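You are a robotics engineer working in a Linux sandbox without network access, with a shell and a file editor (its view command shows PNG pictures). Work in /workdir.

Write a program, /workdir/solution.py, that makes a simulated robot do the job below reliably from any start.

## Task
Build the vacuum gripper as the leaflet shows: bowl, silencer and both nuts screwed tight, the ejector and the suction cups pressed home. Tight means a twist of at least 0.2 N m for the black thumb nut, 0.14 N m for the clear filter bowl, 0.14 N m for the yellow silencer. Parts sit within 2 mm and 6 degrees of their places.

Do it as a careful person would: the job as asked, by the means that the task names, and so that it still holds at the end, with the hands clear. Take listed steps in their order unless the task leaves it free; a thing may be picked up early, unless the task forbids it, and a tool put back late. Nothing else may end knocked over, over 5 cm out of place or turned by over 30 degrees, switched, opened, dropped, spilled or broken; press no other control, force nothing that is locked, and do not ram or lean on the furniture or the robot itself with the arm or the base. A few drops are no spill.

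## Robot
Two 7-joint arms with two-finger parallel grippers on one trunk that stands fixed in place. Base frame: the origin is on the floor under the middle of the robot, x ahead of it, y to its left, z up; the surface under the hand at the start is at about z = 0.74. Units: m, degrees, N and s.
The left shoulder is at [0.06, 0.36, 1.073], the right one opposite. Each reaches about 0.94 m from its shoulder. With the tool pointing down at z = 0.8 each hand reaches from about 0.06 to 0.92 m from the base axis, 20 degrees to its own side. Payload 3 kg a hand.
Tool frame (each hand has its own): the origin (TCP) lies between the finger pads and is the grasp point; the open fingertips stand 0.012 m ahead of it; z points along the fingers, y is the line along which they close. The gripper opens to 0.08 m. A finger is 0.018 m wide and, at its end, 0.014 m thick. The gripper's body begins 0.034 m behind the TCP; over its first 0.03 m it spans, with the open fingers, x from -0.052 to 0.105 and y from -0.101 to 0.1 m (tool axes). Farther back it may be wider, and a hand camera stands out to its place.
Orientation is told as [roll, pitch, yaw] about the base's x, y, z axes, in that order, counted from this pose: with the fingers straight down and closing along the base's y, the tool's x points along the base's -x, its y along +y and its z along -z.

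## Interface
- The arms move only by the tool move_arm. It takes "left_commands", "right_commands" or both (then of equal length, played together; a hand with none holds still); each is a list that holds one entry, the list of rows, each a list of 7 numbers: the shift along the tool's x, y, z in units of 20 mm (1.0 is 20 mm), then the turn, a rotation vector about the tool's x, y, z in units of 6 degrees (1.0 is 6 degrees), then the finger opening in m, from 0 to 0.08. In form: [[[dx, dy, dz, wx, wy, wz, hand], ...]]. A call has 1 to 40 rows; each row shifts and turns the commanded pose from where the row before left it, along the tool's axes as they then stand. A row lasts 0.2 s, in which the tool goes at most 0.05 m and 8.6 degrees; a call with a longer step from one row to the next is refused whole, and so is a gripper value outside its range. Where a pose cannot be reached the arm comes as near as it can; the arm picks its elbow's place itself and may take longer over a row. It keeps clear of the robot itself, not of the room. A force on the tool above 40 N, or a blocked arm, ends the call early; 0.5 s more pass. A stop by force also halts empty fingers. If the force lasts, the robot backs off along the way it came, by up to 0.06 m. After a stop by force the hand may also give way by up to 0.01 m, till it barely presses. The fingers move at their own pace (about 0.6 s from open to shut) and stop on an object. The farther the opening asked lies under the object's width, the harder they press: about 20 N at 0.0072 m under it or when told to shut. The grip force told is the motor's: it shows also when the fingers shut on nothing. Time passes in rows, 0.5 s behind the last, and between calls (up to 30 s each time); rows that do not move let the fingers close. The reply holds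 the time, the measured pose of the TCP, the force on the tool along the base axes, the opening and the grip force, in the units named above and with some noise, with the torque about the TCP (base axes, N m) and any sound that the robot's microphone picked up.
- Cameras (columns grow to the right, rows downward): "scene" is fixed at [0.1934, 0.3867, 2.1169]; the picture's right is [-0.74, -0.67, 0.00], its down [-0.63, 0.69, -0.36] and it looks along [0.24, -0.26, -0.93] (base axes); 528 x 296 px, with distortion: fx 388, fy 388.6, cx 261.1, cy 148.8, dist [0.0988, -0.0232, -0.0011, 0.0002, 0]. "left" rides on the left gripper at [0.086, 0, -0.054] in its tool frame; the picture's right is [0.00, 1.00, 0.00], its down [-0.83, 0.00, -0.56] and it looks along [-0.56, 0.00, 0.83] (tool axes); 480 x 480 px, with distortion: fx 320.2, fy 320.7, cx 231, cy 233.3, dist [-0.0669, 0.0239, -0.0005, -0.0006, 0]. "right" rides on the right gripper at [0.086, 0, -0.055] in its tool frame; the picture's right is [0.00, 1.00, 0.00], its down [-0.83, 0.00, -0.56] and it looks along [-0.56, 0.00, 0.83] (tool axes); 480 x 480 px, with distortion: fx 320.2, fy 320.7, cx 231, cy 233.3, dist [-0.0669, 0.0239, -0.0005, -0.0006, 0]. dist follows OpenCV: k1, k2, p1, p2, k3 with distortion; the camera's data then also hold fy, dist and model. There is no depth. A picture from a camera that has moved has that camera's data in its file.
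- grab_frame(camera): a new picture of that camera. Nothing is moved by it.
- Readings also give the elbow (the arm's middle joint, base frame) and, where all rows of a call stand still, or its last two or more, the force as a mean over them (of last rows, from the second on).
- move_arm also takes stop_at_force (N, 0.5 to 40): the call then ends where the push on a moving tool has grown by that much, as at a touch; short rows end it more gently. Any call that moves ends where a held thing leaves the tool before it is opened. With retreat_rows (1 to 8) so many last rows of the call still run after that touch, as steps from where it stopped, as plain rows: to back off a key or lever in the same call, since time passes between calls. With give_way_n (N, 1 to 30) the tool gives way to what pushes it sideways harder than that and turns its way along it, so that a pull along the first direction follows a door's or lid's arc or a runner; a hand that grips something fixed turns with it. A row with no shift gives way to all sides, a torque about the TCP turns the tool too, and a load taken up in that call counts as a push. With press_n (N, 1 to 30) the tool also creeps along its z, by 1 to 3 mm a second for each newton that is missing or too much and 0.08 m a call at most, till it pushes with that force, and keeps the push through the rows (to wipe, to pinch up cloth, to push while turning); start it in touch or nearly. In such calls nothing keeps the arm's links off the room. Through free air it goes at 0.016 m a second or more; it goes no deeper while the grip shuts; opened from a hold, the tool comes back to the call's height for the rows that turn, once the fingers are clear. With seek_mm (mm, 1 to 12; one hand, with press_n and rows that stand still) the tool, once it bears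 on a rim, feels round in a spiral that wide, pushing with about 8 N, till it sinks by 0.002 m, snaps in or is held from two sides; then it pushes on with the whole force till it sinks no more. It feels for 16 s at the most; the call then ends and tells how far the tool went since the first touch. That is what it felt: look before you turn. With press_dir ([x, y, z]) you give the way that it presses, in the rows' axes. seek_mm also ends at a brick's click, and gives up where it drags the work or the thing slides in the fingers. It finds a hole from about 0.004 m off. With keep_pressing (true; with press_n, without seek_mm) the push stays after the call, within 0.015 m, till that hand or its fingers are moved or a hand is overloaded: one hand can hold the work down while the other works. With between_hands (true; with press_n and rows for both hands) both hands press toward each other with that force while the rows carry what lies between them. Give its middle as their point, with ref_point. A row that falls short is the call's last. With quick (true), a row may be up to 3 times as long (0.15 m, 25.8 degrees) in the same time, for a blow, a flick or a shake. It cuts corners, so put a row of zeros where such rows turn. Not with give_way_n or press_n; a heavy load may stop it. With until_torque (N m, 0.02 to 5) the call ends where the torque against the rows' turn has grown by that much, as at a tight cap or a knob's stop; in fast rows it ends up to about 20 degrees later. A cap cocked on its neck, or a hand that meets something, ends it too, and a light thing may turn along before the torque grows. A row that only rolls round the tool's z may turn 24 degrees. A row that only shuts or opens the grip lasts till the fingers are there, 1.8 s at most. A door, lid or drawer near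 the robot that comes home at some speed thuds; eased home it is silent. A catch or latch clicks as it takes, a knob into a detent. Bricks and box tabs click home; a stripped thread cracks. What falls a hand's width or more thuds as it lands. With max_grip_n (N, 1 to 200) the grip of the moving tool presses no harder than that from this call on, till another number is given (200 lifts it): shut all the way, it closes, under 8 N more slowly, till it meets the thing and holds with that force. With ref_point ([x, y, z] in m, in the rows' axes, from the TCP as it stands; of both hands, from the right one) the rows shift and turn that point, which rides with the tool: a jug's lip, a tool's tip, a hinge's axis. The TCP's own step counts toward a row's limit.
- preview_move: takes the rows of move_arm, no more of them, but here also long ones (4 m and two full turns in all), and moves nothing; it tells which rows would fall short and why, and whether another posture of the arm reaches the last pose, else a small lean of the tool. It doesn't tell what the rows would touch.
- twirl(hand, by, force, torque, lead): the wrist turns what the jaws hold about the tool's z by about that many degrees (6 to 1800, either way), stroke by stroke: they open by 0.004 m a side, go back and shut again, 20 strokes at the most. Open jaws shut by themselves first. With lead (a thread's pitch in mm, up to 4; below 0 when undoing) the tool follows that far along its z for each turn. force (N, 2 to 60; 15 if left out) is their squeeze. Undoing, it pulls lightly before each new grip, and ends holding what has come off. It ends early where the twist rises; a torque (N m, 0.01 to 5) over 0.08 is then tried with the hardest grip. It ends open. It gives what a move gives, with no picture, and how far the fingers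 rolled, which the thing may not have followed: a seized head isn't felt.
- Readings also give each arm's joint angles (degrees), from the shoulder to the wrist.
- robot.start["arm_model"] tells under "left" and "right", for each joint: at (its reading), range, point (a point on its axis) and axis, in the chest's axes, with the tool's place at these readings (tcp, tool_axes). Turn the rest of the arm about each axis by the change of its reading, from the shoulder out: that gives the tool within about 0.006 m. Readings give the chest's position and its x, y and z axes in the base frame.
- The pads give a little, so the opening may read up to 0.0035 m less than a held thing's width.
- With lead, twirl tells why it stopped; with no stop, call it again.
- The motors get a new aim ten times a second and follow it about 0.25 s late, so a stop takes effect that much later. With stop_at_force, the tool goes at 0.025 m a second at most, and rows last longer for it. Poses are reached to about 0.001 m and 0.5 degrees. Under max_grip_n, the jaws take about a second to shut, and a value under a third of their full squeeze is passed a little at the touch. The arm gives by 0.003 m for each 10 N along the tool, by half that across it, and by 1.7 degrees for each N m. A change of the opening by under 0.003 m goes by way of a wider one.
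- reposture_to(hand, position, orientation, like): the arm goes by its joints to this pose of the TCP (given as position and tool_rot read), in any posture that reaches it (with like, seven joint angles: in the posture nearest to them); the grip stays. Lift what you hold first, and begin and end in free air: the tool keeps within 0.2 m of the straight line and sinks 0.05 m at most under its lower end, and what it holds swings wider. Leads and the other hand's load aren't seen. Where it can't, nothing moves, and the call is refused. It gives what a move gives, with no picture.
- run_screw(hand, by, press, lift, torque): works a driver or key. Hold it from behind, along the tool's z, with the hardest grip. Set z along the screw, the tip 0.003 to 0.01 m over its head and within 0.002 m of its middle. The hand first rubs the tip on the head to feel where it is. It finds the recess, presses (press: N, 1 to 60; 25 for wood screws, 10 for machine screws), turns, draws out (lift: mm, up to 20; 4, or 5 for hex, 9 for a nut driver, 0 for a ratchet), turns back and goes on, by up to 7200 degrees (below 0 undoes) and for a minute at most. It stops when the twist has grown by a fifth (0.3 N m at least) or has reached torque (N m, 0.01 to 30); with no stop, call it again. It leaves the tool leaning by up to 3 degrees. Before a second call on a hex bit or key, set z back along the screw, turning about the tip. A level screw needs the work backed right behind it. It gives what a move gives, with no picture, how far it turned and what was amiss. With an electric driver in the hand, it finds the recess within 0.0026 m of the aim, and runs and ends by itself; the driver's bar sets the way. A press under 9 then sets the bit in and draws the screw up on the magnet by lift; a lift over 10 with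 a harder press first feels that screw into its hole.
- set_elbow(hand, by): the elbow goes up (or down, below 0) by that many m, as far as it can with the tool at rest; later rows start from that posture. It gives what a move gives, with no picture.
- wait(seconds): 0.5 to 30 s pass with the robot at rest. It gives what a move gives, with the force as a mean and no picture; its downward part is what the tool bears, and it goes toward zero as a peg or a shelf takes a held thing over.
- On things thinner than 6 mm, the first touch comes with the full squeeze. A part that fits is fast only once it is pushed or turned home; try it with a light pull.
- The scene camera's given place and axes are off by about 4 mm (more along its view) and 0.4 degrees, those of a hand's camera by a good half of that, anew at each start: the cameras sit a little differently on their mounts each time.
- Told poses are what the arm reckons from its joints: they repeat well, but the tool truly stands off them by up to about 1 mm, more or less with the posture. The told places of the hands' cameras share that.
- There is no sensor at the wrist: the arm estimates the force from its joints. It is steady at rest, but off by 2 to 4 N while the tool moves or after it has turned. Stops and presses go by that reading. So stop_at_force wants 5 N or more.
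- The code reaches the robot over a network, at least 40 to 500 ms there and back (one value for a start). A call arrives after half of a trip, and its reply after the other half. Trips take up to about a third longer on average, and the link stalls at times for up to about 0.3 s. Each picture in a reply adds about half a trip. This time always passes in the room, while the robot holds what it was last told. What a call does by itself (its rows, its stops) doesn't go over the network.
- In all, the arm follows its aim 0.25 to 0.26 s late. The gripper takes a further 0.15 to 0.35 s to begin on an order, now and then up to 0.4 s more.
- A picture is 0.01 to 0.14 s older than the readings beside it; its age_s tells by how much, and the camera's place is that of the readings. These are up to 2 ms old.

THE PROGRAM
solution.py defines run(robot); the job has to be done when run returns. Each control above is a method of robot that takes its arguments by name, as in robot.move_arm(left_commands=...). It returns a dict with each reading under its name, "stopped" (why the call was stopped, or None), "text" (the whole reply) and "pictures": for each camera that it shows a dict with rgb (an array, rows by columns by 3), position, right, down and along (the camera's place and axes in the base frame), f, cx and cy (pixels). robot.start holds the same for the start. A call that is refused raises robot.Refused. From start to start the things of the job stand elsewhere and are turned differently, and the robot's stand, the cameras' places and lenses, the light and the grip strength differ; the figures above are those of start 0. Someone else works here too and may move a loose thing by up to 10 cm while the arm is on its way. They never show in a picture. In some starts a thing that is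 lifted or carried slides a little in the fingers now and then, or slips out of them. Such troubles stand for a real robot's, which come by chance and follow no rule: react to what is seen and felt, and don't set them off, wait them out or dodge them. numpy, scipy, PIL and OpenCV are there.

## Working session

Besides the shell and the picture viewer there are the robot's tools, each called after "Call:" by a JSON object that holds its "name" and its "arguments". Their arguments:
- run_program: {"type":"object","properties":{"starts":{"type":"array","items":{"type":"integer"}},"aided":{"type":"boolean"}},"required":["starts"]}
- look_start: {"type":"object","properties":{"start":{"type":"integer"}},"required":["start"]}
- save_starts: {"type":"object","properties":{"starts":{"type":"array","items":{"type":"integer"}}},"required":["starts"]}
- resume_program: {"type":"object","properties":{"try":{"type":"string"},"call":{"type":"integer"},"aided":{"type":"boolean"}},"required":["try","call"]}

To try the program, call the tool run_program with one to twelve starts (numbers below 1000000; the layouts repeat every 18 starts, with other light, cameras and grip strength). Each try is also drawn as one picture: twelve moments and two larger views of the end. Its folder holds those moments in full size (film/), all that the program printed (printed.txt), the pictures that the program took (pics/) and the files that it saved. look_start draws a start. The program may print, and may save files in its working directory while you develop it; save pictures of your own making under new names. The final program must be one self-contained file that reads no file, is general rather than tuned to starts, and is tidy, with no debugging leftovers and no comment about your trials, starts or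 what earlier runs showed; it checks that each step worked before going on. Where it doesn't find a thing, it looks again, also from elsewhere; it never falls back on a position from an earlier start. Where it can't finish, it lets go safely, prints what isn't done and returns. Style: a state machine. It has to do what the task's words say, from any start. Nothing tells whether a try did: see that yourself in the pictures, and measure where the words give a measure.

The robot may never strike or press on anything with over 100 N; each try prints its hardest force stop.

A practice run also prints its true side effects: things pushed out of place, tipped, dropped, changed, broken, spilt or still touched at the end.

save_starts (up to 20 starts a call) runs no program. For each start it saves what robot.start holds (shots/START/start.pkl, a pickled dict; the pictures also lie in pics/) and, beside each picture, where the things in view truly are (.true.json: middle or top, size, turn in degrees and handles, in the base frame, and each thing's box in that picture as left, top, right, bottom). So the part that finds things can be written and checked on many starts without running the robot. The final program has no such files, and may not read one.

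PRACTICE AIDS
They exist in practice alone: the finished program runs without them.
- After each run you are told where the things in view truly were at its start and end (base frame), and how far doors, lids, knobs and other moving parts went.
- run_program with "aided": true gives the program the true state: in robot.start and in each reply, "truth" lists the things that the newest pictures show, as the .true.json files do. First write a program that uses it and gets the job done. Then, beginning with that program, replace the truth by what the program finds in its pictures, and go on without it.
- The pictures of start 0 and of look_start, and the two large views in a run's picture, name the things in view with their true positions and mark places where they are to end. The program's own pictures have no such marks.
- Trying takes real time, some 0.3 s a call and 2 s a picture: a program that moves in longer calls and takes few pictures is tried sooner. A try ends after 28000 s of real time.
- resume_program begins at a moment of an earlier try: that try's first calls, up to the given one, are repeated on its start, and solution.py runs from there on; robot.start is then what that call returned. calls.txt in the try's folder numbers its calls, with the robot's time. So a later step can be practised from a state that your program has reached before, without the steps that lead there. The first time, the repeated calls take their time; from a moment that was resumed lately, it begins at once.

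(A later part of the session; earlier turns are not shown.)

```bash
cd /workdir; cat src/b2_vision.py
```

```text
# ---------------------------------------------------------------- vision

def blur(image, sigma):
    return cv2.GaussianBlur(image, (0, 0), sigma)


def sample(image, pixels):
    pixels = np.float32(pixels)
    grid = pixels if pixels.ndim == 3 else pixels[None]
    values = cv2.remap(np.float32(image), grid, None, cv2.INTER_CUBIC)
    return values if pixels.ndim == 3 else values[0]


def colour_masks(rgb):
    """Sorts pixels by how they differ from the table around them, whatever the light and the cast."""
    level = np.log(blur(np.float32(rgb), 0.9) + 10)
    red, green, blue = cv2.split(level)
    tone = cv2.merge([red - green, blue - (red + green) / 2, level.max(axis=2)])
    coarse = cv2.resize(tone, None, fx=1 / 6, fy=1 / 6, interpolation=cv2.INTER_AREA)
    dull = (abs(coarse[..., 0]) < 0.3) & (coarse[..., 1] > -0.5) & (coarse[..., 2] > np.median(coarse[..., 2]) - 0.6)
    table = np.median(coarse[dull & (coarse[..., 1] <= np.percentile(coarse[dull, 1], 40))], axis=0)
    for _ in range(3):
        bare = np.float32(dull & (np.linalg.norm((coarse - table)[..., :2], axis=2) < 0.045))
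        table = (blur(coarse * bare[..., None], 5) + 0.01 * table) / (blur(bare, 5)[..., None] + 0.01)
    warm, cool, light = cv2.split(tone - cv2.resize(table, rgb.shape[1::-1]))
    masks = {"red": warm > 0.35, "blue": (cool > 0.45) & (warm < -0.35) & (light > -0.9),
             "yellow": (cool < -0.6) & (warm < 0.3)}
    masks["black"] = (light < -0.7) & ~np.any(list(masks.values()), axis=0)
    masks["pale"] = (cool > 0.06) & (cool < 0.4) & (abs(warm + 0.08) < 0.14) & ~masks["black"]
    masks["table"] = (abs(cool + 0.04) < 0.1) & (abs(warm) < 0.1) & ~masks["black"]
    return masks


def fingers(width):
    half = width / 2
    stations = ((-12, 0, 15), (5, 0, 15), (9, 8, 20), (25, 10, 28), (34, 0, 28))
    pieces = [Solid("pale", [(x, s * (half + y), z) for z, *ys in pair for y in ys for x in (-10.5, 10.5)])
              for s in BOTH for pair in zip(stations, stations[1:])]
    return Kind("fingers", [*pieces, brick("pale", (-24, 19), (-102, 102), (33, 50))])


def pads(width):
    """The outer edges of both finger pads, as the camera sees them."""
    corners = ((-8.75, 9.4, -9.7), (-8.75, 9.0, 5.0), (8.75, 7.75, 5.0))
    return Kind("pads", [Solid("black", [(x, s * (width / 2 + y), z) for x, y, z in corners for s in BOTH])])


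class View:
    """A picture of a hand camera."""

    def __init__(self, picture, hand, width, mount):
        self.hand, self.width = hand, width
        self.told_axes = np.array([picture["right"], picture["down"], picture["along"]], float).T
        self.focal = vec(picture["f"], picture.get("fy", picture["f"]))
        self.centre = vec(picture["cx"], picture["cy"])
        self.distortion = np.array(picture.get("dist", np.zeros(5)), float)
        self.eye, self.axes = self.camera(mount)
        rgb = np.asarray(picture["rgb"], np.uint8)
        self.size = vec(*rgb.shape[1::-1])
        self.masks = colour_masks(rgb)
        self.shades = blur(np.float32(cv2.cvtColor(rgb, cv2.COLOR_RGB2YCrCb)), 1.0) * np.float32((1, 2, 2))
        self.fingers = Thing(fingers(width), hand)

    def camera(self, mount):
        """Place and axes of the camera; `mount` is its place on the hand and its turn off the told axes."""
        return (self.hand.place(mount[:3]),
                self.told_axes @ Rotation.from_rotvec(mount[3:6], degrees=True).as_matrix())

    def project(self, points, mount=None):
        eye, axes = (self.eye, self.axes) if mount is None else self.camera(mount)
        x, y, depth = np.moveaxis((points - eye) @ axes, -1, 0)
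        x, y = x / np.maximum(depth, 5), y / np.maximum(depth, 5)
        k1, k2, p1, p2, k3 = self.distortion
        r = np.minimum(x * x + y * y, 2)
        gain = 1 + r * (k1 + r * (k2 + r * k3)) + 2 * (p1 * y + p2 * x)
        return np.stack([x * gain + p2 * r, y * gain + p1 * r], axis=-1) * self.focal + self.centre

    def onto(self, pixels, z):
        """Where the lines of sight through these pixels reach a height."""
        flat = ((pixels - self.centre) / self.focal).reshape(-1, 1, 2)
        flat = cv2.undistortPoints(flat, np.eye(3), self.distortion)[:, 0]
        rays = np.c_[flat, np.ones(len(flat))] @ self.axes.T
        return self.eye + rays * (z - self.eye[2]) / np.minimum(rays[:, 2:], -0.01)

    def shows(self, points, blockers=()):
        seen = np.all(abs(self.project(points) - self.size / 2) < self.size / 2 - 5, axis=1)
        for thing in blockers:
            if seen.any():
                seen[seen] = ~thing.hides(self.eye, points[seen])
        return seen

    def within(self, mask, points):
        column, row = np.clip(self.project(points).round(), 0, self.size - 1).astype(int).T
        return mask[row, column] > 0

    def unexplained(self, colour, known):
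        """The pixels of a colour that no known thing accounts for."""
        mask = np.pad(np.uint8(self.masks[colour])[1:-1, 1:-1], 1)
        for thing in (*known, self.fingers):
            for solid in (solid for solid in thing.kind.solids if solid.colour == colour or thing is self.fingers):
                hull = cv2.convexHull(np.int32(self.project(thing.pose.place(solid.corners)).round()))
                cv2.polylines(cv2.fillConvexPoly(mask, hull, 0), [hull], True, 0, 7)
        return mask


class Outline:
    """The visible outline of a thing in a view, and the edges that the picture has across it."""

    def __init__(self, view, thing, reach, blockers=()):
        self.view = view
        points, tangents, colours = self.trace(view, thing)
        hand = () if thing.kind.name == "pads" else (view.fingers,)
        seen = view.shows(thing.pose.place(points), (thing, *hand, *blockers))
        if not thing.kind.period:       # it has one colour, so no edge shows against itself
            seen &= ~thing.hides(view.eye, 2 * thing.pose.place(points) - view.eye)
        self.points, self.colours = points[seen], colours[seen]
        self.pixels = view.project(thing.pose.place(self.points))
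        along = view.project(thing.pose.place(self.points + 0.01 * tangents[seen])) - self.pixels
        self.normals = along[:, ::-1] * (1, -1) / (np.linalg.norm(along, axis=1, keepdims=True) + 1e-9)
        self.offsets = np.arange(-reach, reach + 0.1, 0.5)
        self.edges = self.inside = self.outside = np.zeros((0, len(self.offsets)), bool)
        if seen.any():
            self.read_edges(reach)

    @staticmethod
    def trace(view, thing):
        points, tangents, colours = [], [], []
        for solid in (solid for solid in thing.kind.solids if solid.colour):
            pixels = np.float32(view.project(thing.pose.place(solid.corners)))
            loop = cv2.convexHull(pixels, returnPoints=False)[:, 0]
            loop = np.append(loop, loop[0])
            run = np.append(0, np.cumsum(np.linalg.norm(np.diff(pixels[loop], axis=0), axis=1).clip(1e-3, 600)))
            steps = np.interp(np.arange(0, run[-1], 2 + run[-1] / 200), run, np.arange(len(loop)))
            first, sides = solid.corners[loop][steps.astype(int)], np.diff(solid.corners[loop], axis=0)
            tangents.append(sides[steps.astype(int)])
            points.append(first + (steps % 1)[:, None] * tangents[-1])
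            colours += [solid.colour] * len(steps)
        return np.vstack(points), np.vstack(tangents), np.array(colours)

    def read_edges(self, reach):
        offsets = np.arange(-reach - 3, reach + 3.1, 0.5)
        across = self.pixels[:, None] + offsets[:, None] * self.normals[:, None]
        shades = sample(self.view.shades, across)
        slope = np.linalg.norm(shades[:, 6:-4] - shades[:, 4:-6], axis=2)
        slope, is_peak = slope[:, 1:-1], (slope[:, 1:-1] > slope[:, :-2]) & (slope[:, 1:-1] >= slope[:, 2:])
        own = np.zeros(across.shape[:2], bool)
        for colour in set(self.colours):
            own[self.colours == colour] = sample(self.view.masks[colour], across[self.colours == colour]) > 0.5
        self.inside, self.outside = own[:, 1:-11], own[:, 12:]
        in_picture = np.all(abs(across[:, 6:-6] - self.view.size / 2) < self.view.size / 2 - 4, axis=2)
        strength = slope ** 2 / (slope ** 2 + 16) * (1 + slope / 40)
        self.edges = is_peak * in_picture * strength * np.where(self.inside, 1, 0.15) * np.where(self.outside, 0.3, 1)

    def across(self, pixels):
        """How far these pixels lie outside the traced ones."""
        return np.sum((pixels - self.pixels) * self.normals, axis=1)

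    @property
    def support(self):
        """For each point: does a patch of the thing's colour end here?"""
        return (self.edges * (self.inside & ~self.outside))[:, abs(self.offsets) <= 1.5].max(axis=1) > 0.1


def pull_onto_edges(outlines, moved, spread):
    """The change that lays the outlines on the edges; `moved(change)` tells how far it moves each point."""
    edges, offsets = np.vstack([outline.edges for outline in outlines]), outlines[0].offsets
    slopes = [100 * moved(0.01 * change) for change in np.diag(spread)]
    slopes = np.array([*slopes, np.full(len(edges), 0.1)]).T
    change = np.zeros(slopes.shape[1])
    for width in np.geomspace(offsets[-1] / 1.5, 0.8, 12):
        pull = edges * np.exp(-0.5 * ((offsets - (slopes @ change)[:, None]) / width) ** 2)
        mass = pull.sum(axis=1) + 1e-9
        weighted = slopes.T * mass / (mass + 0.5)
        change = np.linalg.solve(weighted @ slopes + 4 * np.eye(len(change)), weighted @ (pull @ offsets / mass))
    return change[:-1] * spread


def nudged(pose, change):
    return Pose(pose.at + change[:3], pose.yaw + change[3], pose.tilt + change[4])


def fit(thing, views, spread, blockers=(), reach=12):
    """The thing, moved onto its outline in the views. `spread` is the leeway in x, y, z, yaw and tilt."""
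    for reach in (reach, 4):
        outlines, pose = [Outline(view, thing, reach, blockers) for view in views], thing.pose

        def moved(change):
            return np.concatenate([o.across(o.view.project(nudged(pose, change).place(o.points))) for o in outlines])

        thing = Thing(thing.kind, nudged(pose, pull_onto_edges(outlines, moved, spread)))
    return thing


def likeness(thing, view, blockers=()):
    """The share of its outline that the picture bears out, less if little of it is in sight."""
    outline = Outline(view, thing, 2, blockers)
    return outline.support.sum() / (len(outline.points) + 8)


def calibrate(views, mount, landmark=None):
    """The camera's mount, from the hand's own pads and from a thing that all views show."""
    def shown(view):
        return [Thing(pads(view.width), view.hand)] + [landmark] * (landmark is not None)

    for reach in (8 if landmark else 24, 4):
        traced = [(thing, Outline(view, thing, reach)) for view in views for thing in shown(view)]

        def moved(change):
            poses = [nudged(thing.pose, change[6:] * (thing is landmark)) for thing, _ in traced]
            return np.concatenate([o.across(o.view.project(pose.place(o.points), mount + change[:6]))
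                                   for pose, (_, o) in zip(poses, traced)])

        turn = 0.3 if landmark else 0
        change = pull_onto_edges([o for _, o in traced], moved, (8, 8, 8, turn, turn, turn, 3, 3, 1, 2, 0))
        mount = mount + change[:6]
        landmark = landmark and Thing(landmark.kind, nudged(landmark.pose, change[6:]))
        for view in views:
            view.eye, view.axes = view.camera(mount)
    return mount


def patch(pixels):
    """Area and middle of the convex patch around these pixels."""
    moments = cv2.moments(cv2.convexHull(np.float32(pixels)))
    return moments["m00"], vec(moments["m10"], moments["m01"]) / (moments["m00"] + 1e-9)


def guesses(view, kind, contour):
    """The poses on the table in which a thing would cover about this patch."""
    area, middle = patch(contour)
    ground = view.onto(contour, 15)
    length = bearing(np.linalg.svd(ground - ground.mean(axis=0), full_matrices=False)[2][0])
    for yaw, tilt in kind.stances(length):
        pose = kind.resting(view.onto(middle, kind.height / 2)[0], yaw, tilt)
        own_area, own_middle = patch(view.project(pose.place(kind.corners)))
        if 0.55 * own_area < area < 1.9 * own_area:
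            seen, own = view.onto(np.array([middle, own_middle]), Thing(kind, pose).middle[2])
            yield Thing(kind, pose.shifted(seen - own))


def sightings(view, kind):
    """Things of this kind that one picture may show on the table, each with its likeness."""
    mask = cv2.morphologyEx(np.uint8(view.masks[kind.colour]), cv2.MORPH_OPEN, np.ones((3, 3)))
    for contour in cv2.findContours(mask, cv2.RETR_EXTERNAL, cv2.CHAIN_APPROX_NONE)[0]:
        around = cv2.drawContours(np.zeros_like(mask), [contour], 0, 1, 12) > mask
        if len(contour) < 20 or view.masks["table"][around].mean() < 0.25:
            continue
        fits = [fit(guess, [view], guess.leeway(8, 15), reach=8) for guess in guesses(view, kind, contour[:, 0])]
        scores = {thing: likeness(thing, view) for thing in fits}
        for tilt in {thing.pose.tilt for thing in fits}:
            best = max((thing for thing in fits if thing.pose.tilt == tilt), key=scores.get)
            yield scores[best], best


def credence(thing, earlier):
    """How readily a stance is believed. A thing hardly topples without leaving its place."""
    moved = earlier and all(other.pose.tilt or apart(other.middle, thing.middle) > 10 for other in earlier)
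    return 1.0 if not thing.pose.tilt else 0.95 if moved else 0.75


def find(views, kind, known, earlier):
    """Things of this kind on which the pictures agree, beside the known things and the surest first."""
    seen = [(score, thing) for view in views for score, thing in sightings(view, kind) if score > 0.45]
    tried, scores, found = [], {}, []
    for _, guess in sorted(seen, key=lambda pair: -pair[0]):
        showing = [view for view in views if view.shows(guess.middle[None], [*known, view.fingers])[0]]
        if showing and all(guess.offset(other) > 4 for other in tried):
            tried.append(guess)
            thing = fit(guess, showing, guess.leeway(4, 8), known, reach=6)
            score = sum(likeness(thing, view, known) for view in showing) / (len(showing) + 0.2)
            if score > (0.35 if kind.colour in ("pale", "black") else 0.48):
                scores[thing] = score * credence(thing, earlier)
    for thing in sorted(scores, key=scores.get, reverse=True):
        if all(apart(other.surface, thing.middle).min() > 0.3 * kind.width for other in found):
            found.append(thing)
    return found


def clouds(views, colour, known):
    """Clusters of points that have a colour from all sides and belong to no known thing."""
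    grid = np.moveaxis(np.mgrid[250:950:4, -500:620:4, 2:90:4], 0, -1)
    points = grid.reshape(-1, 3)
    full = sum(view.within(view.unexplained(colour, known), points) for view in views) >= 3
    shown = np.array([view.shows(points[full], [*known, view.fingers]) for view in views])
    coloured = [view.within(ndimage.maximum_filter(view.masks[colour], 3), points[full]) for view in views]
    full[full] = np.all(coloured | ~shown, axis=0) & (shown.sum(axis=0) >= 2)
    full = full.reshape(grid.shape[:3])
    labels, count = ndimage.label(ndimage.binary_dilation(full, iterations=2))
    return [grid[full & (labels == label + 1)] for label in range(count)]


def lumps(cloud, kind, surfaces):
    """The places and directions in which the part in this cloud can be gripped, each as a thing."""
    middle = cloud.mean(axis=0) * (1, 1, 0)
    _, (long, short), axes = np.linalg.svd((cloud - middle)[:, :2], full_matrices=False)
    for turn, along in product((0, 80, 90, 100) if long > 1.6 * short else range(0, 180, 15), (0, -35, 35)):
        frame = Pose(middle, bearing(axes[0]) + turn)
        _, y, z = frame.local(cloud[abs(frame.local(cloud)[:, 0] - along) < 10]).T
        if len(z) > len(cloud) / 12 and np.ptp(y) < 60:
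            pose = replace(frame, at=frame.place((along, y.mean(), 0)))
            floor = surfaces[(apart(surfaces, pose.at) < 6) & (surfaces[:, 2] < z.mean()), 2].max(initial=0)
            yield Thing(Lump(kind, np.ptp(y), max(z.mean() - 2, np.percentile(z, 90) - 9), floor), pose)


def ring_shows(body, view):
    """How much of the ring around the ejector's port is red, or yellow from the silencer."""
    ring = body.pose.place([(PORT, 0, BLOCK) + 15.5 * heading(angle) for angle in range(0, 360, 20)])
    return sample(view.masks["red"] | view.masks["yellow"], view.project(ring)).mean()


def right_way_round(thing, view):
    """A lying thing, turned end for end if its marks are on the wrong half."""
    kind, pose = thing.kind, thing.pose
    facing = np.array([heading(bearing(pose.local(view.eye)) + turn) for turn in range(-30, 31, 10)])
    skin = kind.width / 2 * facing + np.linspace(0.08, 0.92, 160)[:, None, None] * kind.height * UP
    shades = sample(view.shades[..., 0], view.project(pose.place(skin)))
    lower, upper = abs(np.gradient(shades, axis=0)).reshape(2, -1).sum(axis=1)
    if kind.marked * (upper - lower) >= 0:
        return thing
    return Thing(kind, kind.resting(thing.middle, pose.yaw + 180, pose.tilt))


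class Table:
    """Where the pictures show bare table, and where the leaflet and the wall stand."""
    CELL = 5.0
    CORNER = vec(100, -800, 0)

    def __init__(self, views):
        cells = self.CORNER + self.CELL * np.moveaxis(np.mgrid[:240, :340, :1], 0, -1).reshape(-1, 3)
        seen, bare = np.zeros((2, len(cells)))
        for view in views:
            shown = view.shows(cells, [view.fingers])
            seen += shown
            bare += shown & view.within(view.masks["table"], cells)
        seen, bare = seen.reshape(240, 340), bare.reshape(240, 340)
        bare = cv2.morphologyEx(np.uint8(bare > 0.2 * seen), cv2.MORPH_OPEN, np.ones((3, 3)))
        _, labels, sizes, _ = cv2.connectedComponentsWithStats(bare)
        bare = np.uint8(labels == 1 + sizes[1:, cv2.CC_STAT_AREA].argmax())
        self.bareness = np.float32(np.where(bare, 1, -np.sign(seen)))
        self.leaflet = Thing(LEAFLET, self.footprint(self.outside_leaflet, range(-30, 31)))
        right_edge = self.CORNER[1] + self.CELL * np.flatnonzero(bare.sum(axis=0) > 10)[0]
        self.wall = Thing(WALL, Pose(vec(0, right_edge, 0)))
        top = cv2.morphologyEx(bare, cv2.MORPH_CLOSE, np.ones((35, 35)), borderValue=0)
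        self.margins = self.CELL * cv2.distanceTransform(top, cv2.DIST_L2, 5)

    @staticmethod
    def outside_leaflet(x, y):
        outside = np.maximum(-x, abs(y) - 210)
        return outside * (abs(outside) < 35) * (x < 90)

    @staticmethod
    def outside_body(x, y):
        outside = np.minimum(np.maximum(abs(x) - 60, abs(y) - 48), np.maximum(abs(x) - 92, abs(y) - 20))
        return outside * (outside < 22)

    def footprint(self, outside, yaws):
        """The pose in which a shape best fits a covered patch; `outside` gives the distance from its edge."""
        around = self.CELL * np.moveaxis(np.mgrid[-55:56, -55:56, :1], 0, -1)[:, :, 0]
        best = []
        for yaw in yaws:
            x, y, _ = np.moveaxis(Pose(vec(0, 0, 0), yaw).local(around), -1, 0)
            match = cv2.filter2D(self.bareness, -1, (outside(x, y) / self.CELL).clip(-1, 1))
            cell = np.unravel_index(match.argmax(), match.shape)
            best.append((match.max(), yaw, self.CORNER + self.CELL * vec(*cell, 0)))
        _, yaw, at = max(best)
        return Pose(at, yaw)

    def margin(self, points):
        """How far these places are from the table's edge or the leaflet."""
        cells = ((np.atleast_2d(points) - self.CORNER) / self.CELL)[:, 1::-1]
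        return sample(self.margins, cells)
```

```bash
cd /workdir; cat src/d_bench.py; cat dev/build.sh; ls dev; ls runs/038_start118 runs/038_start118/film; ls runs/038_start118/pics | sed -n 60,110p
```

```text
# ---------------------------------------------------------------- planning

TRAVEL = 140.0      # height of the TCP at which a hand and its load clear everything on the table
GAP = 10.0          # least room between the work and another thing
BACK_LEAN = -24     # tilt of a hand that takes a toppled part to stand it up


def cheapest(options, penalty):
    """The option with the least cost and penalty together, from pairs of cost and option."""
    least, choice = np.inf, None
    for cost, option in sorted(options, key=lambda pair: pair[0]):
        if cost >= least:
            break
        cost += penalty(option)
        if cost < least:
            least, choice = cost, option
    if choice is None:
        raise Setback("there is no room or no reach for the next move")
    return choice


def crowding(room, least=2.0, enough=12.0):
    return np.inf if room < least else 2 * max(0.0, enough - room) ** 2


def hand_at(point, yaw, tilt=0.0):
    """The hand's pose with the middle of its pads on a point."""
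    hand = Pose(point, yaw, tilt)
    return hand.shifted(PAD * hand.axes[:, 2])


def clear_of(floor, hand):
    """The hand, raised if need be so that its fingertips are just over this height."""
    return hand.shifted(UP * max(0.0, floor + 2 - hand.place([(-10, 0, -TIP), (10, 0, -TIP)])[:, 2].min()))


@dataclass(frozen=True)
class Grasp:
    """A way to grip a thing on the table: the hand's turn from the thing's yaw, its tilt and its shift ahead."""
    arm: Arm
    thing: Thing
    turn: float
    tilt: float
    along: float = 0.0

    @property
    def hand(self):
        kind, pose = self.thing.kind, self.thing.settled().pose
        point = pose.place(UP * (kind.height - 3 if kind is CUP and pose.tilt else kind.grip))
        hand = hand_at(point + self.along * heading(pose.yaw + self.turn), pose.yaw + self.turn, self.tilt)
        return self.arm.unwound(clear_of(kind.floor, hand))


class Bench:
    """What is known to stand on the table, and the moves that there is room for."""

    def __init__(self, arms):
        self.arms = arms
        self.table = None
        self.work = None        # the body, with what has been put on it
        self.place = None       # where it is to stand
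        self.loose = []         # everything else
        self.stray = []         # the lumps of a part that cannot be taken in the usual way
        self.chance = np.random.default_rng(0)

    @property
    def things(self):
        return [self.work, *self.loose]

    def parts(self, kind):
        return [thing for thing in self.loose if thing.kind is kind]

    def obstacles(self, *but):
        things = (*self.things, self.table.leaflet, self.table.wall)
        return np.vstack([thing.surface for thing in things if thing not in but])

    def allows(self, arm, hand):
        """Whether an arm gets to a pose while the other one rests."""
        return arm.reaches(hand) and all(other is arm or apart(hand.at, other.rest.at) > 200 for other in self.arms)

    def take_stock(self, views, mounted):
        """Finds the work and the parts that are not yet on it."""
        table, kind = Table(views), assembly(mounted)
        self.table = self.table or table
        about = table.footprint(table.outside_body, range(0, 180, 4))
        poses = [about.turned(turn + slant) for turn in (0, 180) for slant in (-8, 0, 8)]
        fits = [fit(Thing(kind, pose), views, (8, 8, 0, 8, 0), reach=16) for pose in poses]
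        fits += [Thing(kind, self.work.pose)] if self.work else []
        fits = [fit(work, views, (4, 4, 0, 3, 0), reach=8) for work in fits]
        work = max(fits, key=lambda work: sum(likeness(work, view) + ring_shows(work, view) for view in views))
        if max(likeness(work, view) for view in views) < 0.5:
            raise Setback("the body is not in sight")
        self.work, self.loose, earlier = work, [], self.loose
        for kind, count in Counter([STAND, *(step.kind for step in STEPS if step not in mounted)]).items():
            found = find(views, kind, [*self.things, self.table.leaflet], earlier)
            self.loose += [it for it in found if table.outside_body(*work.pose.local(it.middle)[:2]) >= 0][:count]

    def find_stray(self, views, kind, count):
        """If fewer parts than needed can be got at, looks for one that lies on the work, by it or oddly."""
        awkward = [thing for thing in self.parts(kind) if not self.first_to_take([thing])]
        self.stray = []
        if kind.colour == "pale" or len(self.parts(kind)) - len(awkward) >= count:
            return
        known = [Thing(SHADE, self.work.pose), self.table.leaflet, *(it for it in self.things if it not in awkward)]
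        for cloud in sorted(clouds(views, kind.colour, known), key=len, reverse=True):
            middle = cloud.mean(axis=0)
            if len(cloud) > 60 and apart(cloud, middle).max() < kind.span / 2 + 16 and self.table.margin(middle)[0] > 0:
                same = [thing for thing in awkward if apart(thing.middle, middle) < 25]
                stray = list(lumps(cloud, kind, self.obstacles(*same)))
                if self.first_to_take(stray, *same):
                    self.stray, self.loose = stray, [thing for thing in self.loose if thing not in same]
                    return

    def spot(self, thing, view, blockers=()):
        """Corrects a thing's pose from a close view; tells how far off it was."""
        kind, before = thing.kind, thing.settled()
        blockers = [*blockers, *(other for other in self.things if other is not thing)]
        fits = [fit(before, [view], before.leeway(4, 4), blockers, reach=16)]
        for _, seen in sightings(view, kind):
            if (seen.offset(fits[0]) > 3 and apart(seen.middle, before.middle) < 45
                    and all(apart(seen.middle, other.middle) > 10 for other in blockers)):
                fits.append(fit(seen, [view], seen.leeway(4, 4), blockers, reach=8))
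        scores = [likeness(seen, view, blockers) for seen in fits]
        if max(scores) < (0.7 if kind is BAR else 0.33):
            raise Setback(f"the {kind.name} is not where it was")
        best = fits[np.argmax(np.multiply(scores, [1.07, *(credence(seen, [before]) for seen in fits[1:])]))]
        thing.pose = (right_way_round(best, view) if best.pose.tilt else best).pose
        return thing.offset(before)

    def site(self, step, view, blockers=()):
        """Where a step's part belongs, from a close view. A bar has some play, and its fittings with it."""
        self.spot(self.work, view, blockers)
        site = step.on(self.work.pose).pose
        if step.y:
            bar = Thing(BAR, Pose(self.work.pose.place((step.x, 0, BLOCK)), site.yaw))
            bar = fit(bar, [view], (0.5, 0.5, 0, 1.5, 0), [self.work, *blockers], reach=6)
            site = Pose(bar.pose.place((step.y, 0, 0)), site.yaw)
        return site.at_height(0)

    def gaps(self, place):
        """How near each round part stands to a place of the work. Nuts and cups must leave room for the bars."""
        return {thing: box_distance(abs(place.local(thing.middle)), (0, 0, 0),
                                    (95, 75, 99) if thing.kind in (NUT, CUP) else (92, 48, 99)) - thing.kind.width / 2
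                for thing in self.loose if not thing.kind.period}

    def choose_place(self):
        """Finds a place where both arms can work on the body, each from its side; tells which parts stand there."""
        points, fixed = self.obstacles(self.work), self.obstacles(self.work, *self.gaps(self.work.pose))
        with_bars = Thing(assembly(STEPS[:6]), Pose(vec(0, 0, 0))).surface
        bar_hands = [[grasp.hand for _, grasp in self.grasps([bar]) if grasp.tilt == 0] for bar in self.parts(BAR)]
        options = []
        for x, y, yaw in product(range(330, 700, 10), range(-100, 161, 10), range(75, 106, 5)):
            cost = 0.5 * max(0, abs(x - 520) - 70) + 1.0 * max(0, abs(y) - 70) + 2 * abs(yaw - 90)
            options.append((cost + 0.1 * apart(vec(x, y), self.work.middle), Pose(vec(x, y, 0), yaw)))

        @cache
        def near(x, y):
            return [cloud[apart(cloud, vec(x, y)) < 230] for cloud in (points, fixed)]

        def penalty(place):
            anything, staying = (abs(place.local(cloud)) for cloud in near(*place.at[:2]))
            room = box_distance(staying, (0, 0, 0), (92, 48, 400)).min(initial=99)
            sites = (step.on(place).pose.at for step in STEPS if step.y)
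            if (room < GAP or self.table.margin(place.place(BODY.solids[0].corners)).min() < 15
                    or not all(arm.reaches(Pose(at, -45 * arm.sign), 30) for at in sites for arm in self.arms)):
                return np.inf
            gaps = np.array([room, *self.gaps(place).values()])
            tall = place.place(with_bars[with_bars[:, 2] > 40])
            at_bars = min((max((room_for_hand(hand, 36, tall) for hand in hands), default=99) for hands in bar_hands),
                          default=99)
            under_cameras = box_distance(anything, (150, 0, 32), (220, 25, 400)).min(initial=99) < 4
            return (150 * sum(gaps < GAP) + 0.08 * crowding(gaps[gaps >= GAP].min(), enough=32) + crowding(at_bars)
                    + 20 * under_cameras)

        self.place = cheapest(options, penalty)
        return [thing for thing, gap in self.gaps(self.place).items() if gap < GAP]

    def grasps(self, things):
        """The ways within reach to grip one of these things, each with its cost. Those by the work go first."""
        for arm, thing in product(self.arms, things):
            kind, toppled = thing.kind, thing.pose.tilt
            turns = range(0, 360, 180 if kind.period or toppled % 180 else 15)
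            tilts = ((0, BACK_LEAN) if toppled else range(-18, 46, 9) if isinstance(kind, Lump)
                     else range(0, -16 if kind.period else -31, -5))
            for turn, tilt, along in product(turns, tilts, (35, -35) if kind is BAR else (0,)):
                grasp = Grasp(arm, thing, turn, tilt, along)
                hand, rights_it = grasp.hand, tilt == BACK_LEAN and 180 in (turn, toppled)
                cost = 200 - 150 * rights_it if toppled else 10 * (along < 0) + 3 * abs(tilt)
                if self.allows(arm, hand):
                    yield cost + arm.strain(hand) + 0.7 * min(200, apart(thing.middle, self.work.middle)), grasp

    def grasp(self, things, *but, whim=0):
        """The best way to grip one of these things, if some others were not there; `whim` varies the choice."""
        points = {thing: self.obstacles(thing, *but) for thing in things}

        def penalty(grasp):
            return crowding(room_for_hand(grasp.hand, grasp.thing.kind.width + 16, points[grasp.thing]), least=0.5)

        return cheapest([(cost + whim * self.chance.random(), grasp) for cost, grasp in self.grasps(things)], penalty)

    def first_to_take(self, things, *but):
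        """These things, if one of them can be gripped; else the parts that keep the fingers from it."""
        def free(some, *gone):
            with suppress(Setback):
                return self.grasp(some, *gone)
            return None

        if free(things, *but):
            return things
        return [other for other in self.loose if other.kind is not STAND and other not in (*things, *but)
                and any(apart(other.middle, thing.middle) < 120 for thing in things)
                and free([other]) and free(things, other, *but)]

    def free_spot(self, arm, thing, hold, tilt, whim):
        """The pose in which a hand at this tilt can set its part down so that it can be taken again."""
        kind, points, slant = thing.kind, self.obstacles(thing), tilt + hold.tilt
        stance = min((0, *kind.lies), key=lambda stance: abs(stance - abs(slant)))
        options = []
        for x, y in product(range(340, 720, 20), range(-260, 400, 20)):
            spot = vec(x, y, 0)
            room = min(apart(points, spot).min(), apart(self.place.at, spot) - 110, self.table.margin(spot)[0] - 40)
            for turn in range(-80, 41, 20) if room > 0.6 * kind.span + 12 else ():
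                yaw = arm.outward(spot) + arm.sign * turn
                hand = clear_of(0, kind.resting(spot, yaw, slant).hand_for(hold))
                wrist = Pose(hand.place(WRIST * UP), yaw).at_height(0)
                if arm.reaches(hand, 60) and self.allows(arm, wrist):
                    cost = 0.05 * apart(spot, thing.middle) + 0.5 * max(0, 60 + kind.span / 2 - room)
                    part = kind.resting(spot, yaw + 180 * (slant < 0), stance)
                    options.append((cost + whim * self.chance.random(), (hand, part)))

        def penalty(option):
            hand, part = option
            again = Grasp(arm, Thing(kind, part), 180, BACK_LEAN).hand if stance % 180 else replace(hand, tilt=-10)
            room = min(room_for_hand(pose, kind.width + 16, points) for pose in (hand, again))
            return crowding(room, 6, 10) if arm.reaches(again) else np.inf

        return cheapest(options, penalty)[0]

    def yaw_at(self, arm, site, hold, opening, turns):
        """The best of these turns from the site's yaw, for a hand that has the site at `hold`."""
        points, options = self.obstacles(), []
        points = points[(apart(points, site.at) > 16) & (points[:, 2] > BLOCK + BAR.top + 2)]
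        for turn in turns:
            hand = site.turned(turn).hand_for(hold)
            if arm.reaches(hand):
                facing = heading(hand.yaw) @ (self.work.pose.at - site.at)
                options.append((arm.strain(hand) - 0.2 * facing, hand))
        return cheapest(options, lambda hand: crowding(max(0, room_for_hand(hand, opening, points)), 0, 10)).yaw

    def way(self, start, goal, height=TRAVEL):
        """Poses that lead over the things on the table and stay in front of the leaflet."""
        def drawn_back(pose):
            leaflet = self.table.leaflet.pose
            return pose.shifted(-heading(leaflet.yaw) * max(0.0, leaflet.local(pose.at)[0] + 70))

        up, over = (pose.at_height(max(height, pose.at[2])) for pose in (start, goal))
        if self.table is None:
            return [up, over, goal]
        first, last = (replace(pose, tilt=min(pose.tilt, 12)) for pose in (up, over))
        return [up, first, drawn_back(first), drawn_back(last), last, over, goal]
# usage: build.sh "extra python"   (no argument: the final program)
cd /workdir; cat src/a_geom.py src/b1_things.py src/b2_vision.py src/c_arm.py src/d_bench.py src/e_job.py > solution.py
if [ -n "$1" ]; then cat dev/wrap.py >> solution.py; echo "$1" >> solution.py; fi
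python -m py_compile solution.py; wc -l solution.py
base.py
base2.py
build.sh
bundle.py
c2.sh
cam.py
cl.sh
ed.py
elbow.py
ev.py
exp1.py
exp2.py
exp3.py
f.sh
fk.py
ins.py
layouts.pkl
layouts.py
lk.py
mont.py
mounts.pkl
moved.py
old_a_geom.py
old_c_arm.py
src_old1
sv.sh
t1.py
t10.py
t11.py
t12.py
t13.py
t14.py
t15.py
t16.py
t17.py
t18.py
t19.py
t2.py
t20.py
t21.py
t22.py
t3.py
t4.py
t5.py
t6.py
t7.py
t8.py
t9.py
torque_test.py
tq.py
tq2.py
tq3.py
tq4.py
tt.py
tt2.py
tt_head.py
v.py
wrap.py
runs/038_start118:
calls.log
calls.txt
film
film.png
pics
printed.txt
solution.py
v0004_survey.pkl
v0006_survey.pkl
v0008_survey.pkl
v0010_survey.pkl
v0012_survey.pkl
v0014_survey.pkl
v0018_survey.pkl
v0020_survey.pkl
v0022_survey.pkl
v0024_survey.pkl
v0026_survey.pkl
v0028_survey.pkl
v0032_place_body.pkl
v0041_calibrate_cameras.pkl
v0043_calibrate_cameras.pkl
v0045_calibrate_cameras.pkl
v0049_calibrate_cameras.pkl
v0051_calibrate_cameras.pkl
v0053_calibrate_cameras.pkl
v0057_fetch.pkl
v0063_aim.pkl
v0070_check.pkl
v0079_fetch.pkl
v0085_aim.pkl
v0094_steady.pkl
v0099_steady.pkl
v0136_check.pkl
v0145_fetch.pkl
v0151_aim.pkl
v0164_check.pkl
v0173_fetch.pkl
v0179_aim.pkl
v0188_steady.pkl
v0193_steady.pkl
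v0230_check.pkl
v0239_fetch.pkl
v0249_survey.pkl
v0251_survey.pkl
v0253_survey.pkl
v0255_survey.pkl
v0257_survey.pkl
v0259_survey.pkl
v0262_survey.pkl
v0264_survey.pkl
v0266_survey.pkl
v0268_survey.pkl
v0270_survey.pkl
v0272_survey.pkl
v0275_fetch.pkl
v0286_survey.pkl
v0288_survey.pkl
v0290_survey.pkl
v0292_survey.pkl
v0294_survey.pkl
v0296_survey.pkl
v0300_survey.pkl
v0302_survey.pkl
v0304_survey.pkl
v0306_survey.pkl
v0308_survey.pkl
v0310_survey.pkl
v0313_fetch.pkl
v0318_survey.pkl
v0320_survey.pkl
v0322_survey.pkl
v0324_survey.pkl
v0326_survey.pkl
v0328_survey.pkl
v0332_survey.pkl
v0334_survey.pkl
v0336_survey.pkl
v0338_survey.pkl
v0340_survey.pkl
v0342_survey.pkl
v0346_fetch.pkl
v0356_survey.pkl
v0358_survey.pkl
v0360_survey.pkl
v0362_survey.pkl
v0364_survey.pkl
v0366_survey.pkl
v0369_survey.pkl
v0371_survey.pkl
v0373_survey.pkl
v0375_survey.pkl
v0377_survey.pkl
v0379_survey.pkl
v0382_fetch.pkl
v0392_survey.pkl
v0394_survey.pkl
v0396_survey.pkl
v0398_survey.pkl
v0400_survey.pkl
v0402_survey.pkl
v0406_survey.pkl
v0408_survey.pkl
v0410_survey.pkl
v0412_survey.pkl
v0414_survey.pkl
v0416_survey.pkl
v0419_fetch.pkl
v0429_survey.pkl
v0431_survey.pkl
v0433_survey.pkl
v0435_survey.pkl
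v0437_survey.pkl
v0439_survey.pkl
v0443_survey.pkl
v0445_survey.pkl
v0447_survey.pkl
v0449_survey.pkl
v0451_survey.pkl
v0453_survey.pkl
v0457_fetch.pkl
v0467_survey.pkl
v0469_survey.pkl
v0471_survey.pkl
v0473_survey.pkl
v0475_survey.pkl
v0477_survey.pkl
v0480_survey.pkl
v0482_survey.pkl
v0484_survey.pkl
v0486_survey.pkl
v0488_survey.pkl
v0490_survey.pkl
v0493_fetch.pkl
v0503_survey.pkl
v0505_survey.pkl
v0507_survey.pkl
v0509_survey.pkl
v0511_survey.pkl
v0513_survey.pkl
v0517_survey.pkl
v0519_survey.pkl
v0521_survey.pkl
v0523_survey.pkl
v0525_survey.pkl
v0527_survey.pkl
v0530_fetch.pkl
v0541_survey.pkl
v0543_survey.pkl
v0545_survey.pkl
v0547_survey.pkl
v0549_survey.pkl
v0551_survey.pkl
v0555_survey.pkl
v0557_survey.pkl
v0559_survey.pkl
v0561_survey.pkl
v0563_survey.pkl
v0565_survey.pkl
v0569_fetch.pkl
v0580_survey.pkl
v0582_survey.pkl
v0584_survey.pkl
v0586_survey.pkl
v0588_survey.pkl
v0590_survey.pkl
v0593_survey.pkl
v0595_survey.pkl
v0597_survey.pkl
v0599_survey.pkl
v0601_survey.pkl
v0603_survey.pkl
v0606_fetch.pkl
v0611_survey.pkl
v0613_survey.pkl
v0615_survey.pkl
v0617_survey.pkl
v0619_survey.pkl
v0621_survey.pkl
v0625_survey.pkl
v0627_survey.pkl
v0629_survey.pkl
v0631_survey.pkl
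v0633_survey.pkl
v0635_survey.pkl
v0638_fetch.pkl
v0644_aim.pkl
v0651_check.pkl
v0660_fetch.pkl
v0665_survey.pkl
v0667_survey.pkl
v0669_survey.pkl
v0671_survey.pkl
v0673_survey.pkl
v0675_survey.pkl
v0679_survey.pkl
v0681_survey.pkl
v0683_survey.pkl
v0685_survey.pkl
v0687_survey.pkl
v0689_survey.pkl
v0693_fetch.pkl
v0698_survey.pkl
v0700_survey.pkl
v0702_survey.pkl
v0704_survey.pkl
v0706_survey.pkl
v0708_survey.pkl
v0711_survey.pkl
v0713_survey.pkl
v0715_survey.pkl
v0717_survey.pkl
v0719_survey.pkl
v0721_survey.pkl
v0724_fetch.pkl
v0729_survey.pkl
v0731_survey.pkl
v0733_survey.pkl
v0735_survey.pkl
v0737_survey.pkl
v0739_survey.pkl
v0743_survey.pkl
v0745_survey.pkl
v0747_survey.pkl
v0749_survey.pkl
v0751_survey.pkl
v0753_survey.pkl
v0756_fetch.pkl
v0761_survey.pkl
v0763_survey.pkl
v0765_survey.pkl
v0767_survey.pkl
v0769_survey.pkl
v0771_survey.pkl
v0775_survey.pkl
v0777_survey.pkl
v0779_survey.pkl
v0781_survey.pkl
v0783_survey.pkl
v0785_survey.pkl
v0789_fetch.pkl
v0799_survey.pkl
v0801_survey.pkl
v0803_survey.pkl
v0805_survey.pkl
v0807_survey.pkl
v0809_survey.pkl
v0812_survey.pkl
v0814_survey.pkl
v0816_survey.pkl
v0818_survey.pkl
v0820_survey.pkl
v0822_survey.pkl
v0825_fetch.pkl
v0835_survey.pkl
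v0837_survey.pkl
v0839_survey.pkl
v0841_survey.pkl
v0843_survey.pkl
v0845_survey.pkl
v0849_survey.pkl
v0851_survey.pkl
v0853_survey.pkl
v0855_survey.pkl
v0857_survey.pkl
v0859_survey.pkl
v0862_fetch.pkl
v0872_survey.pkl
v0874_survey.pkl
v0876_survey.pkl
v0878_survey.pkl
v0880_survey.pkl
v0882_survey.pkl
v0886_survey.pkl
v0888_survey.pkl
v0890_survey.pkl
v0892_survey.pkl
v0894_survey.pkl
v0896_survey.pkl
v0900_fetch.pkl
v0910_survey.pkl
v0912_survey.pkl
v0914_survey.pkl
v0916_survey.pkl
v0918_survey.pkl
v0920_survey.pkl
v0923_survey.pkl
v0925_survey.pkl
v0927_survey.pkl
v0929_survey.pkl
v0931_survey.pkl
v0933_survey.pkl
v0936_fetch.pkl
v0946_survey.pkl
v0948_survey.pkl
v0950_survey.pkl
v0952_survey.pkl
v0954_survey.pkl
v0956_survey.pkl
v0960_survey.pkl
v0962_survey.pkl
v0964_survey.pkl
v0966_survey.pkl
v0968_survey.pkl
v0970_survey.pkl
v0973_fetch.pkl
v0978_survey.pkl
v0980_survey.pkl
v0982_survey.pkl
v0984_survey.pkl
v0986_survey.pkl
v0988_survey.pkl
v0992_survey.pkl
v0994_survey.pkl
v0996_survey.pkl
v0998_survey.pkl
v1000_survey.pkl
v1002_survey.pkl
v1006_fetch.pkl
v1016_survey.pkl
v1018_survey.pkl
v1020_survey.pkl
v1022_survey.pkl
v1024_survey.pkl
v1026_survey.pkl
v1029_survey.pkl
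v1031_survey.pkl
v1033_survey.pkl
v1035_survey.pkl
v1037_survey.pkl
v1039_survey.pkl
v1042_fetch.pkl
v1047_survey.pkl
v1049_survey.pkl
v1051_survey.pkl
v1053_survey.pkl
v1055_survey.pkl
v1057_survey.pkl
v1061_survey.pkl
v1063_survey.pkl
v1065_survey.pkl
v1067_survey.pkl
v1069_survey.pkl
v1071_survey.pkl
v1074_fetch.pkl
v1085_survey.pkl
v1087_survey.pkl
v1089_survey.pkl
v1091_survey.pkl
v1093_survey.pkl
v1095_survey.pkl
v1099_survey.pkl
v1101_survey.pkl
v1103_survey.pkl
v1105_survey.pkl
v1107_survey.pkl
v1109_survey.pkl
v1113_fetch.pkl
v1118_survey.pkl
v1120_survey.pkl
v1122_survey.pkl
v1124_survey.pkl
v1126_survey.pkl
v1128_survey.pkl
v1131_survey.pkl
v1133_survey.pkl
v1135_survey.pkl
v1137_survey.pkl
v1139_survey.pkl
v1141_survey.pkl
v1144_fetch.pkl
v1149_survey.pkl
v1151_survey.pkl
v1153_survey.pkl
v1155_survey.pkl
v1157_survey.pkl
v1159_survey.pkl
v1163_survey.pkl
v1165_survey.pkl
v1167_survey.pkl
v1169_survey.pkl
v1171_survey.pkl
v1173_survey.pkl
v1176_fetch.pkl
v1187_survey.pkl
v1189_survey.pkl
v1191_survey.pkl
v1193_survey.pkl
v1195_survey.pkl
v1197_survey.pkl
v1201_survey.pkl
v1203_survey.pkl
v1205_survey.pkl
v1207_survey.pkl
v1209_survey.pkl
v1211_survey.pkl
v1215_fetch.pkl

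runs/038_start118/film:
00_0s.png
01_57s.png
02_149s.png
03_254s.png
04_397s.png
05_628s.png
06_966s.png
07_1193s.png
08_1477s.png
09_1820s.png
10_2491s.png
11_2816s.png
1017_left.png
1019_left.json
1019_left.png
101_right.json
101_right.png
1021_left.json
1021_left.png
1023_left.json
1023_left.png
1027_right.json
1027_right.png
1029_right.json
1029_right.png
1031_right.json
1031_right.png
1033_right.json
1033_right.png
1035_right.json
1035_right.png
1038_right.json
1038_right.png
1041_left.json
1041_left.png
1046_left.json
1046_left.png
1048_left.json
1048_left.png
1050_left.json
1050_left.png
1052_left.json
1052_left.png
1054_left.json
1054_left.png
1056_left.json
1056_left.png
1060_right.json
1060_right.png
1062_right.json
1062_right.png
1064_right.json
1064_right.png
1066_right.json
1066_right.png
1068_right.json
1068_right.png
1070_right.json
1070_right.png
1074_left.json
1074_left.png
1084_left.json
1084_left.png
```

```bash
cd /workdir; cat dev/wrap.py; ls runs/038_start118/pics | grep -E '^(27[0-9]|34[0-9]|38[0-9])_' | grep png | tr '\n' ' '; cat dev/mont.py; df -h /workdir | tail -1; du -sh runs
```

```text
# ======== development wrapper
import pickle, time, traceback
np.set_printoptions(suppress=True, precision=1, linewidth=250)
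_N = {'body':'body','filter element':'element','filter bowl':'bowl','ejector':'ejector','silencer':'silencer','cross bar':'bar','thumb nut':'nut','suction cup':'cup'}
_S=STEPS; _I=lambda m:next(i for i,s in enumerate(_S) if (s.kind,s.x,s.y)==(m.kind,m.x,m.y))
class Spy:
    def __init__(s, r): s.r=r; s.start=r.start; s.Refused=r.Refused; s.n=0; s.truth=[]; s.t=0; s.f=open('calls.log','w'); s.job=None; s.state=''; s.pics=0
    def __getattr__(s, name):
        def call(**k):
            try: o=getattr(s.r,name)(**k)
            except s.r.Refused as e:
                print('   REFUSED',name,e); raise
            s.n+=1; s.truth=o.get('truth',s.truth); s.t=o.get('t',s.t)
            if name=='grab_frame': s.pic=o['pictures'][k['camera']]; return o
            if name=='preview_move': return o
            side=k.get('hand') or ('left' if 'left_commands' in k else 'right')
            opts={a:b for a,b in k.items() if 'commands' not in a}
            extra={a:b for a,b in o.items() if not a.startswith(('left_','right_','chest','stopped')) and a not in('text','t','truth','pictures') and 'allow' not in a and 'so far' not in a and name!='set_elbow'}
            at=from_base(o[side+'_position'])
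            line='%d %.1f %s %s %s n%d %s at%s rot%s F%s Tz%s w%.1f g%.0f j%s %s %s %s'%(s.n,s.t,s.state,name[:4],side[0],len(k.get(side+'_commands',[[]])[0]),opts or '',at,o[side+'_tool_rot'],o[side+'_ft_force'],o[side+'_torque'][2],o[side+'_gripper_width']*1000,o[side+'_gripper_force'],str(np.int32(o[side+'_joint angles']))+'e'+str(np.int32(from_base(o[side+'_elbow']))),extra or '',(o['stopped'] or '')[:150],s.rel(at))
            print(line,file=s.f,flush=True)
            if extra and not (list(extra)==['heard'] and extra['heard']=='snap'): print('   NOTE',s.n,s.t,s.state,str(extra)[:300])
            return o
        return call
    def near(s,name,at): return min((t for t in s.truth if name in t['name']),key=lambda t:np.linalg.norm(from_base(t['centre'])-at),default=None)
    def rel(s,at):
        if not s.job or not s.job.todo: return ''
        t=s.near(_N[s.job.step.kind.name] if s.job.placed else 'body',at); B=s.near('body',at); x=''
        if t: x+='| part-tcp%s foot %.0f yaw %d tilt %d'%(from_base(t['centre'])-at,t['foot_top_z'][0]*1000-740,t['yaw'],t['tilt'])
        if B: x+=' body%s %d'%(from_base(B['centre'])[:2],B['yaw'])
        return x
def _state(name):
    f=getattr(Job,name)
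    def g(self,*a):
        SPY.state=name; c=time.process_time(); n=SPY.n
        try: pickle.dump({k:v for k,v in self.__dict__.items()},open('job_%04d_%s.pkl'%(n,name),'wb')) if name in SAVE else 0
        except Exception as e: print('nosave',e)
        try: return f(self,*a)
        finally:
            print('%4d %6.1f %-10s %-8s %s foot %s w%.1f cpu%.1f %s'%(n,SPY.t,name[:10],_N[self.step.kind.name] if self.todo else '',self.arm.side[0],None if self.foot is None else round(self.foot,1),self.arm.width,time.process_time()-c,SPY.rel(self.arm.at) if name!='check' else ''),flush=True)
    g.__name__=name; setattr(Job,name,g)
Arm.__getstate__=lambda s:{k:({a:b for a,b in v.items() if a!='pictures'} if k=='reply' else v) for k,v in s.__dict__.items() if k!='robot'}
_look=Arm.look
def look(self):
    v=_look(self); j=SPY.job; d=dict(SPY.pic); d['rgb']=cv2.imencode('.png',np.asarray(d['rgb']))[1]
    P=lambda p:None if p is None else (p.at,p.yaw,p.tilt)
    d.update(truth=SPY.truth,side=self.side,mount=self.mount,read={k:x for k,x in self.reply.items() if k not in('pictures','truth','arm_model')},hold=P(j.hold),work=P(j.bench.work and j.bench.work.pose),step=_I(j.step) if j.todo else 12,mounted=[_I(m) for m in j.mounted],loose=[(t.kind.name,P(t.pose)) for t in j.bench.loose])
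    pickle.dump(d,open('v%04d_%s.pkl'%(SPY.n,SPY.state),'wb')); return v
Arm.look=look
_spot=Bench.spot
def spot(self,thing,view,blockers=()):
    try: r=_spot(self,thing,view,blockers); return r
    finally:
        t=SPY.near(_N[thing.kind.name],thing.middle)
        print('        spot %s L%.2f z%.1f'%(_N[thing.kind.name],likeness(thing,view,blockers),thing.pose.at[2]),'err',t and (thing.pose.at-from_base(t['centre']))[:2] if not thing.pose.tilt else t and (thing.middle-from_base(t['centre'])),t and t['tilt'])
Bench.spot=spot
_wig=Job.wiggle
def wiggle(self,r): print('        wiggle',r,'at foot %.1f'%self.foot,SPY.rel(self.arm.at)); return _wig(self,r)
Job.wiggle=wiggle
SAVE=()
def run(robot):
    global SPY, STEPS
    if not SCREW:
        STEPS=tuple(replace(s,seat=s.rest,pitch=0) if s.pitch else s for s in STEPS)
        chk=Job.check
        def check(self):
            global TOLERANCE
            TOLERANCE=5.9 if self.step.kind is CUP else 2.0
            try: return chk(self)
            except Setback as e:
                if self.step.kind is CUP and 'not on the work' in str(e) and self.foot>38:
                    self.mounted.append(self.step); self.bench.work.kind=assembly(self.mounted); self.todo.pop(0); self.setbacks=0; return self.choose
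                raise
        Job.check=check
    if ONLY: STEPS=tuple(s for s in STEPS if _N[s.kind.name] in ONLY)+tuple(s for s in STEPS if _N[s.kind.name] not in ONLY)
    if ONLY:
        ch=Job.choose; Job.choose=lambda s: ch(s) if s.todo and _N[s.step.kind.name] in ONLY else s.finish
    for n in STATES: _state(n)
    SPY=Spy(robot); job=SPY.job=Job(SPY); rng0=np.random.default_rng(int(np.asarray(robot.start['pictures']['left']['rgb']).sum()))
    if DROP:
        fetch=Job.fetch; dropped=[]
        def f(self):
            nxt=fetch(self); arm=self.arm; thing=self.load; B=self.bench
            if dropped.count(self.step)>=DROPS or _N[thing.kind.name] not in DROP or nxt!=self.aim: return nxt
            dropped.append(self.step); self.setbacks=0; SPY.state='drop'; pts=B.obstacles(thing)
            c=[thing.middle+r*heading(a) for r in (40,80) for a in range(0,360,20)]
            goal=max(c,key=lambda p:min(apart(pts,p).min(),B.table.margin(p)[0]-150,40)+10*rng0.random()-0.03*apart(p,B.work.middle))
            up=arm.aim.at_height(DROPZ); arm.move(up,replace(up.shifted((goal-thing.middle)*(1,1,0)),tilt=rng0.uniform(*DROPTILT))); arm.open(thing.kind.width+12); arm.play(arm.still(8)); arm.look()
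            print('   FELL %s'%thing.kind.name,(lambda t:t and (from_base(t['centre']),t['tilt'],t['yaw']))(SPY.near(_N[thing.kind.name],arm.at)))
            raise Setback('DROPPED on purpose')
        f.__name__='fetch'; Job.fetch=f
    if OVER:
        aim=Job.aim; dropped=set(); rng=np.random.default_rng(int(np.asarray(robot.start['pictures']['left']['rgb']).sum()))
        def a(self):
            arm=self.arm; thing=self.load
            if thing.kind in dropped or _N[thing.kind.name] not in OVER or rng.random()>1/sum(s.kind is thing.kind for s in self.todo): return aim(self)
            dropped.add(thing.kind); SPY.state='drop'; site=self.step.on(self.bench.work.pose).pose
            yaw=self.bench.yaw_at(arm,site,self.hold,thing.kind.width+9,range(0,360,thing.kind.period or 15))
            goal=arm.unwound(Pose(site.at,yaw).hand_for(self.hold).at_height(140)); up=arm.aim.at_height(140)
            back=rng.uniform(0,50); arm.move(up,goal.toward(up,back/apart(goal.at,up.at))); arm.open(thing.kind.width+12); arm.play(arm.still(4)); arm.shut(); arm.look()
            print('   FELL %s back %.0f'%(thing.kind.name,back),(lambda t:t and (self.bench.work.pose.local(from_base(t['centre'])),t['tilt'],t['yaw']))(SPY.near(_N[thing.kind.name],arm.aim.carrying(self.hold).at)))
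            raise Setback('DROPPED on purpose')
        a.__name__='aim'; Job.aim=a
    if SKIP:
        rec=Job.recover
        def recover(self):
            r=rec(self)
            if self.setbacks>=5 and self.placed: print('SKIPPED',self.step.kind.name); self.todo.pop(0); self.setbacks=0; return self.survey
            return r
        Job.recover=recover
    try:
        job.run(); print('wall',job.bench.table.wall.pose.at)
        if FINAL:
            job.survey(); print('final',job.bench.work.pose,[(t.kind.name,t.pose.at) for t in job.bench.loose])
    except Exception: traceback.print_exc(file=__import__('sys').stdout)
    print('\n'*2500)
STATES='survey place_body calibrate_cameras fetch pull_clear set_aside aim insert press release steady run_down test_twist tighten check take_again recover finish'.split()
DROPS=1; DROPZ=100; DROPTILT=(10,40); ONLY=(); DROP=(); OVER=(); SCREW=True; SKIP=False; FINAL=False
270_left.png 341_left.png 345_right.png 347_right.png 349_right.png 381_right.png 383_right.png 385_right.png 387_right.png 389_right.png import cv2, numpy as np, sys
def mont(ims, cols, out, scale=1.0):
    ims=[cv2.imread(i) if isinstance(i,str) else i for i in ims]
    h=max(i.shape[0] for i in ims); w=max(i.shape[1] for i in ims)
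    rows=(len(ims)+cols-1)//cols
    M=np.zeros((rows*h,cols*w,3),np.uint8)
    for k,i in enumerate(ims):
        M[(k//cols)*h:(k//cols)*h+i.shape[0],(k%cols)*w:(k%cols)*w+i.shape[1]]=i
    if scale!=1: M=cv2.resize(M,None,fx=scale,fy=scale,interpolation=cv2.INTER_CUBIC if scale>1 else cv2.INTER_AREA)
    cv2.imwrite(out,M)
if __name__=='__main__':
    mont(sys.argv[4:],int(sys.argv[2]),sys.argv[1],float(sys.argv[3]))
/dev/vda        252G  9.4G   72G  12% /
7.9G	runs
```

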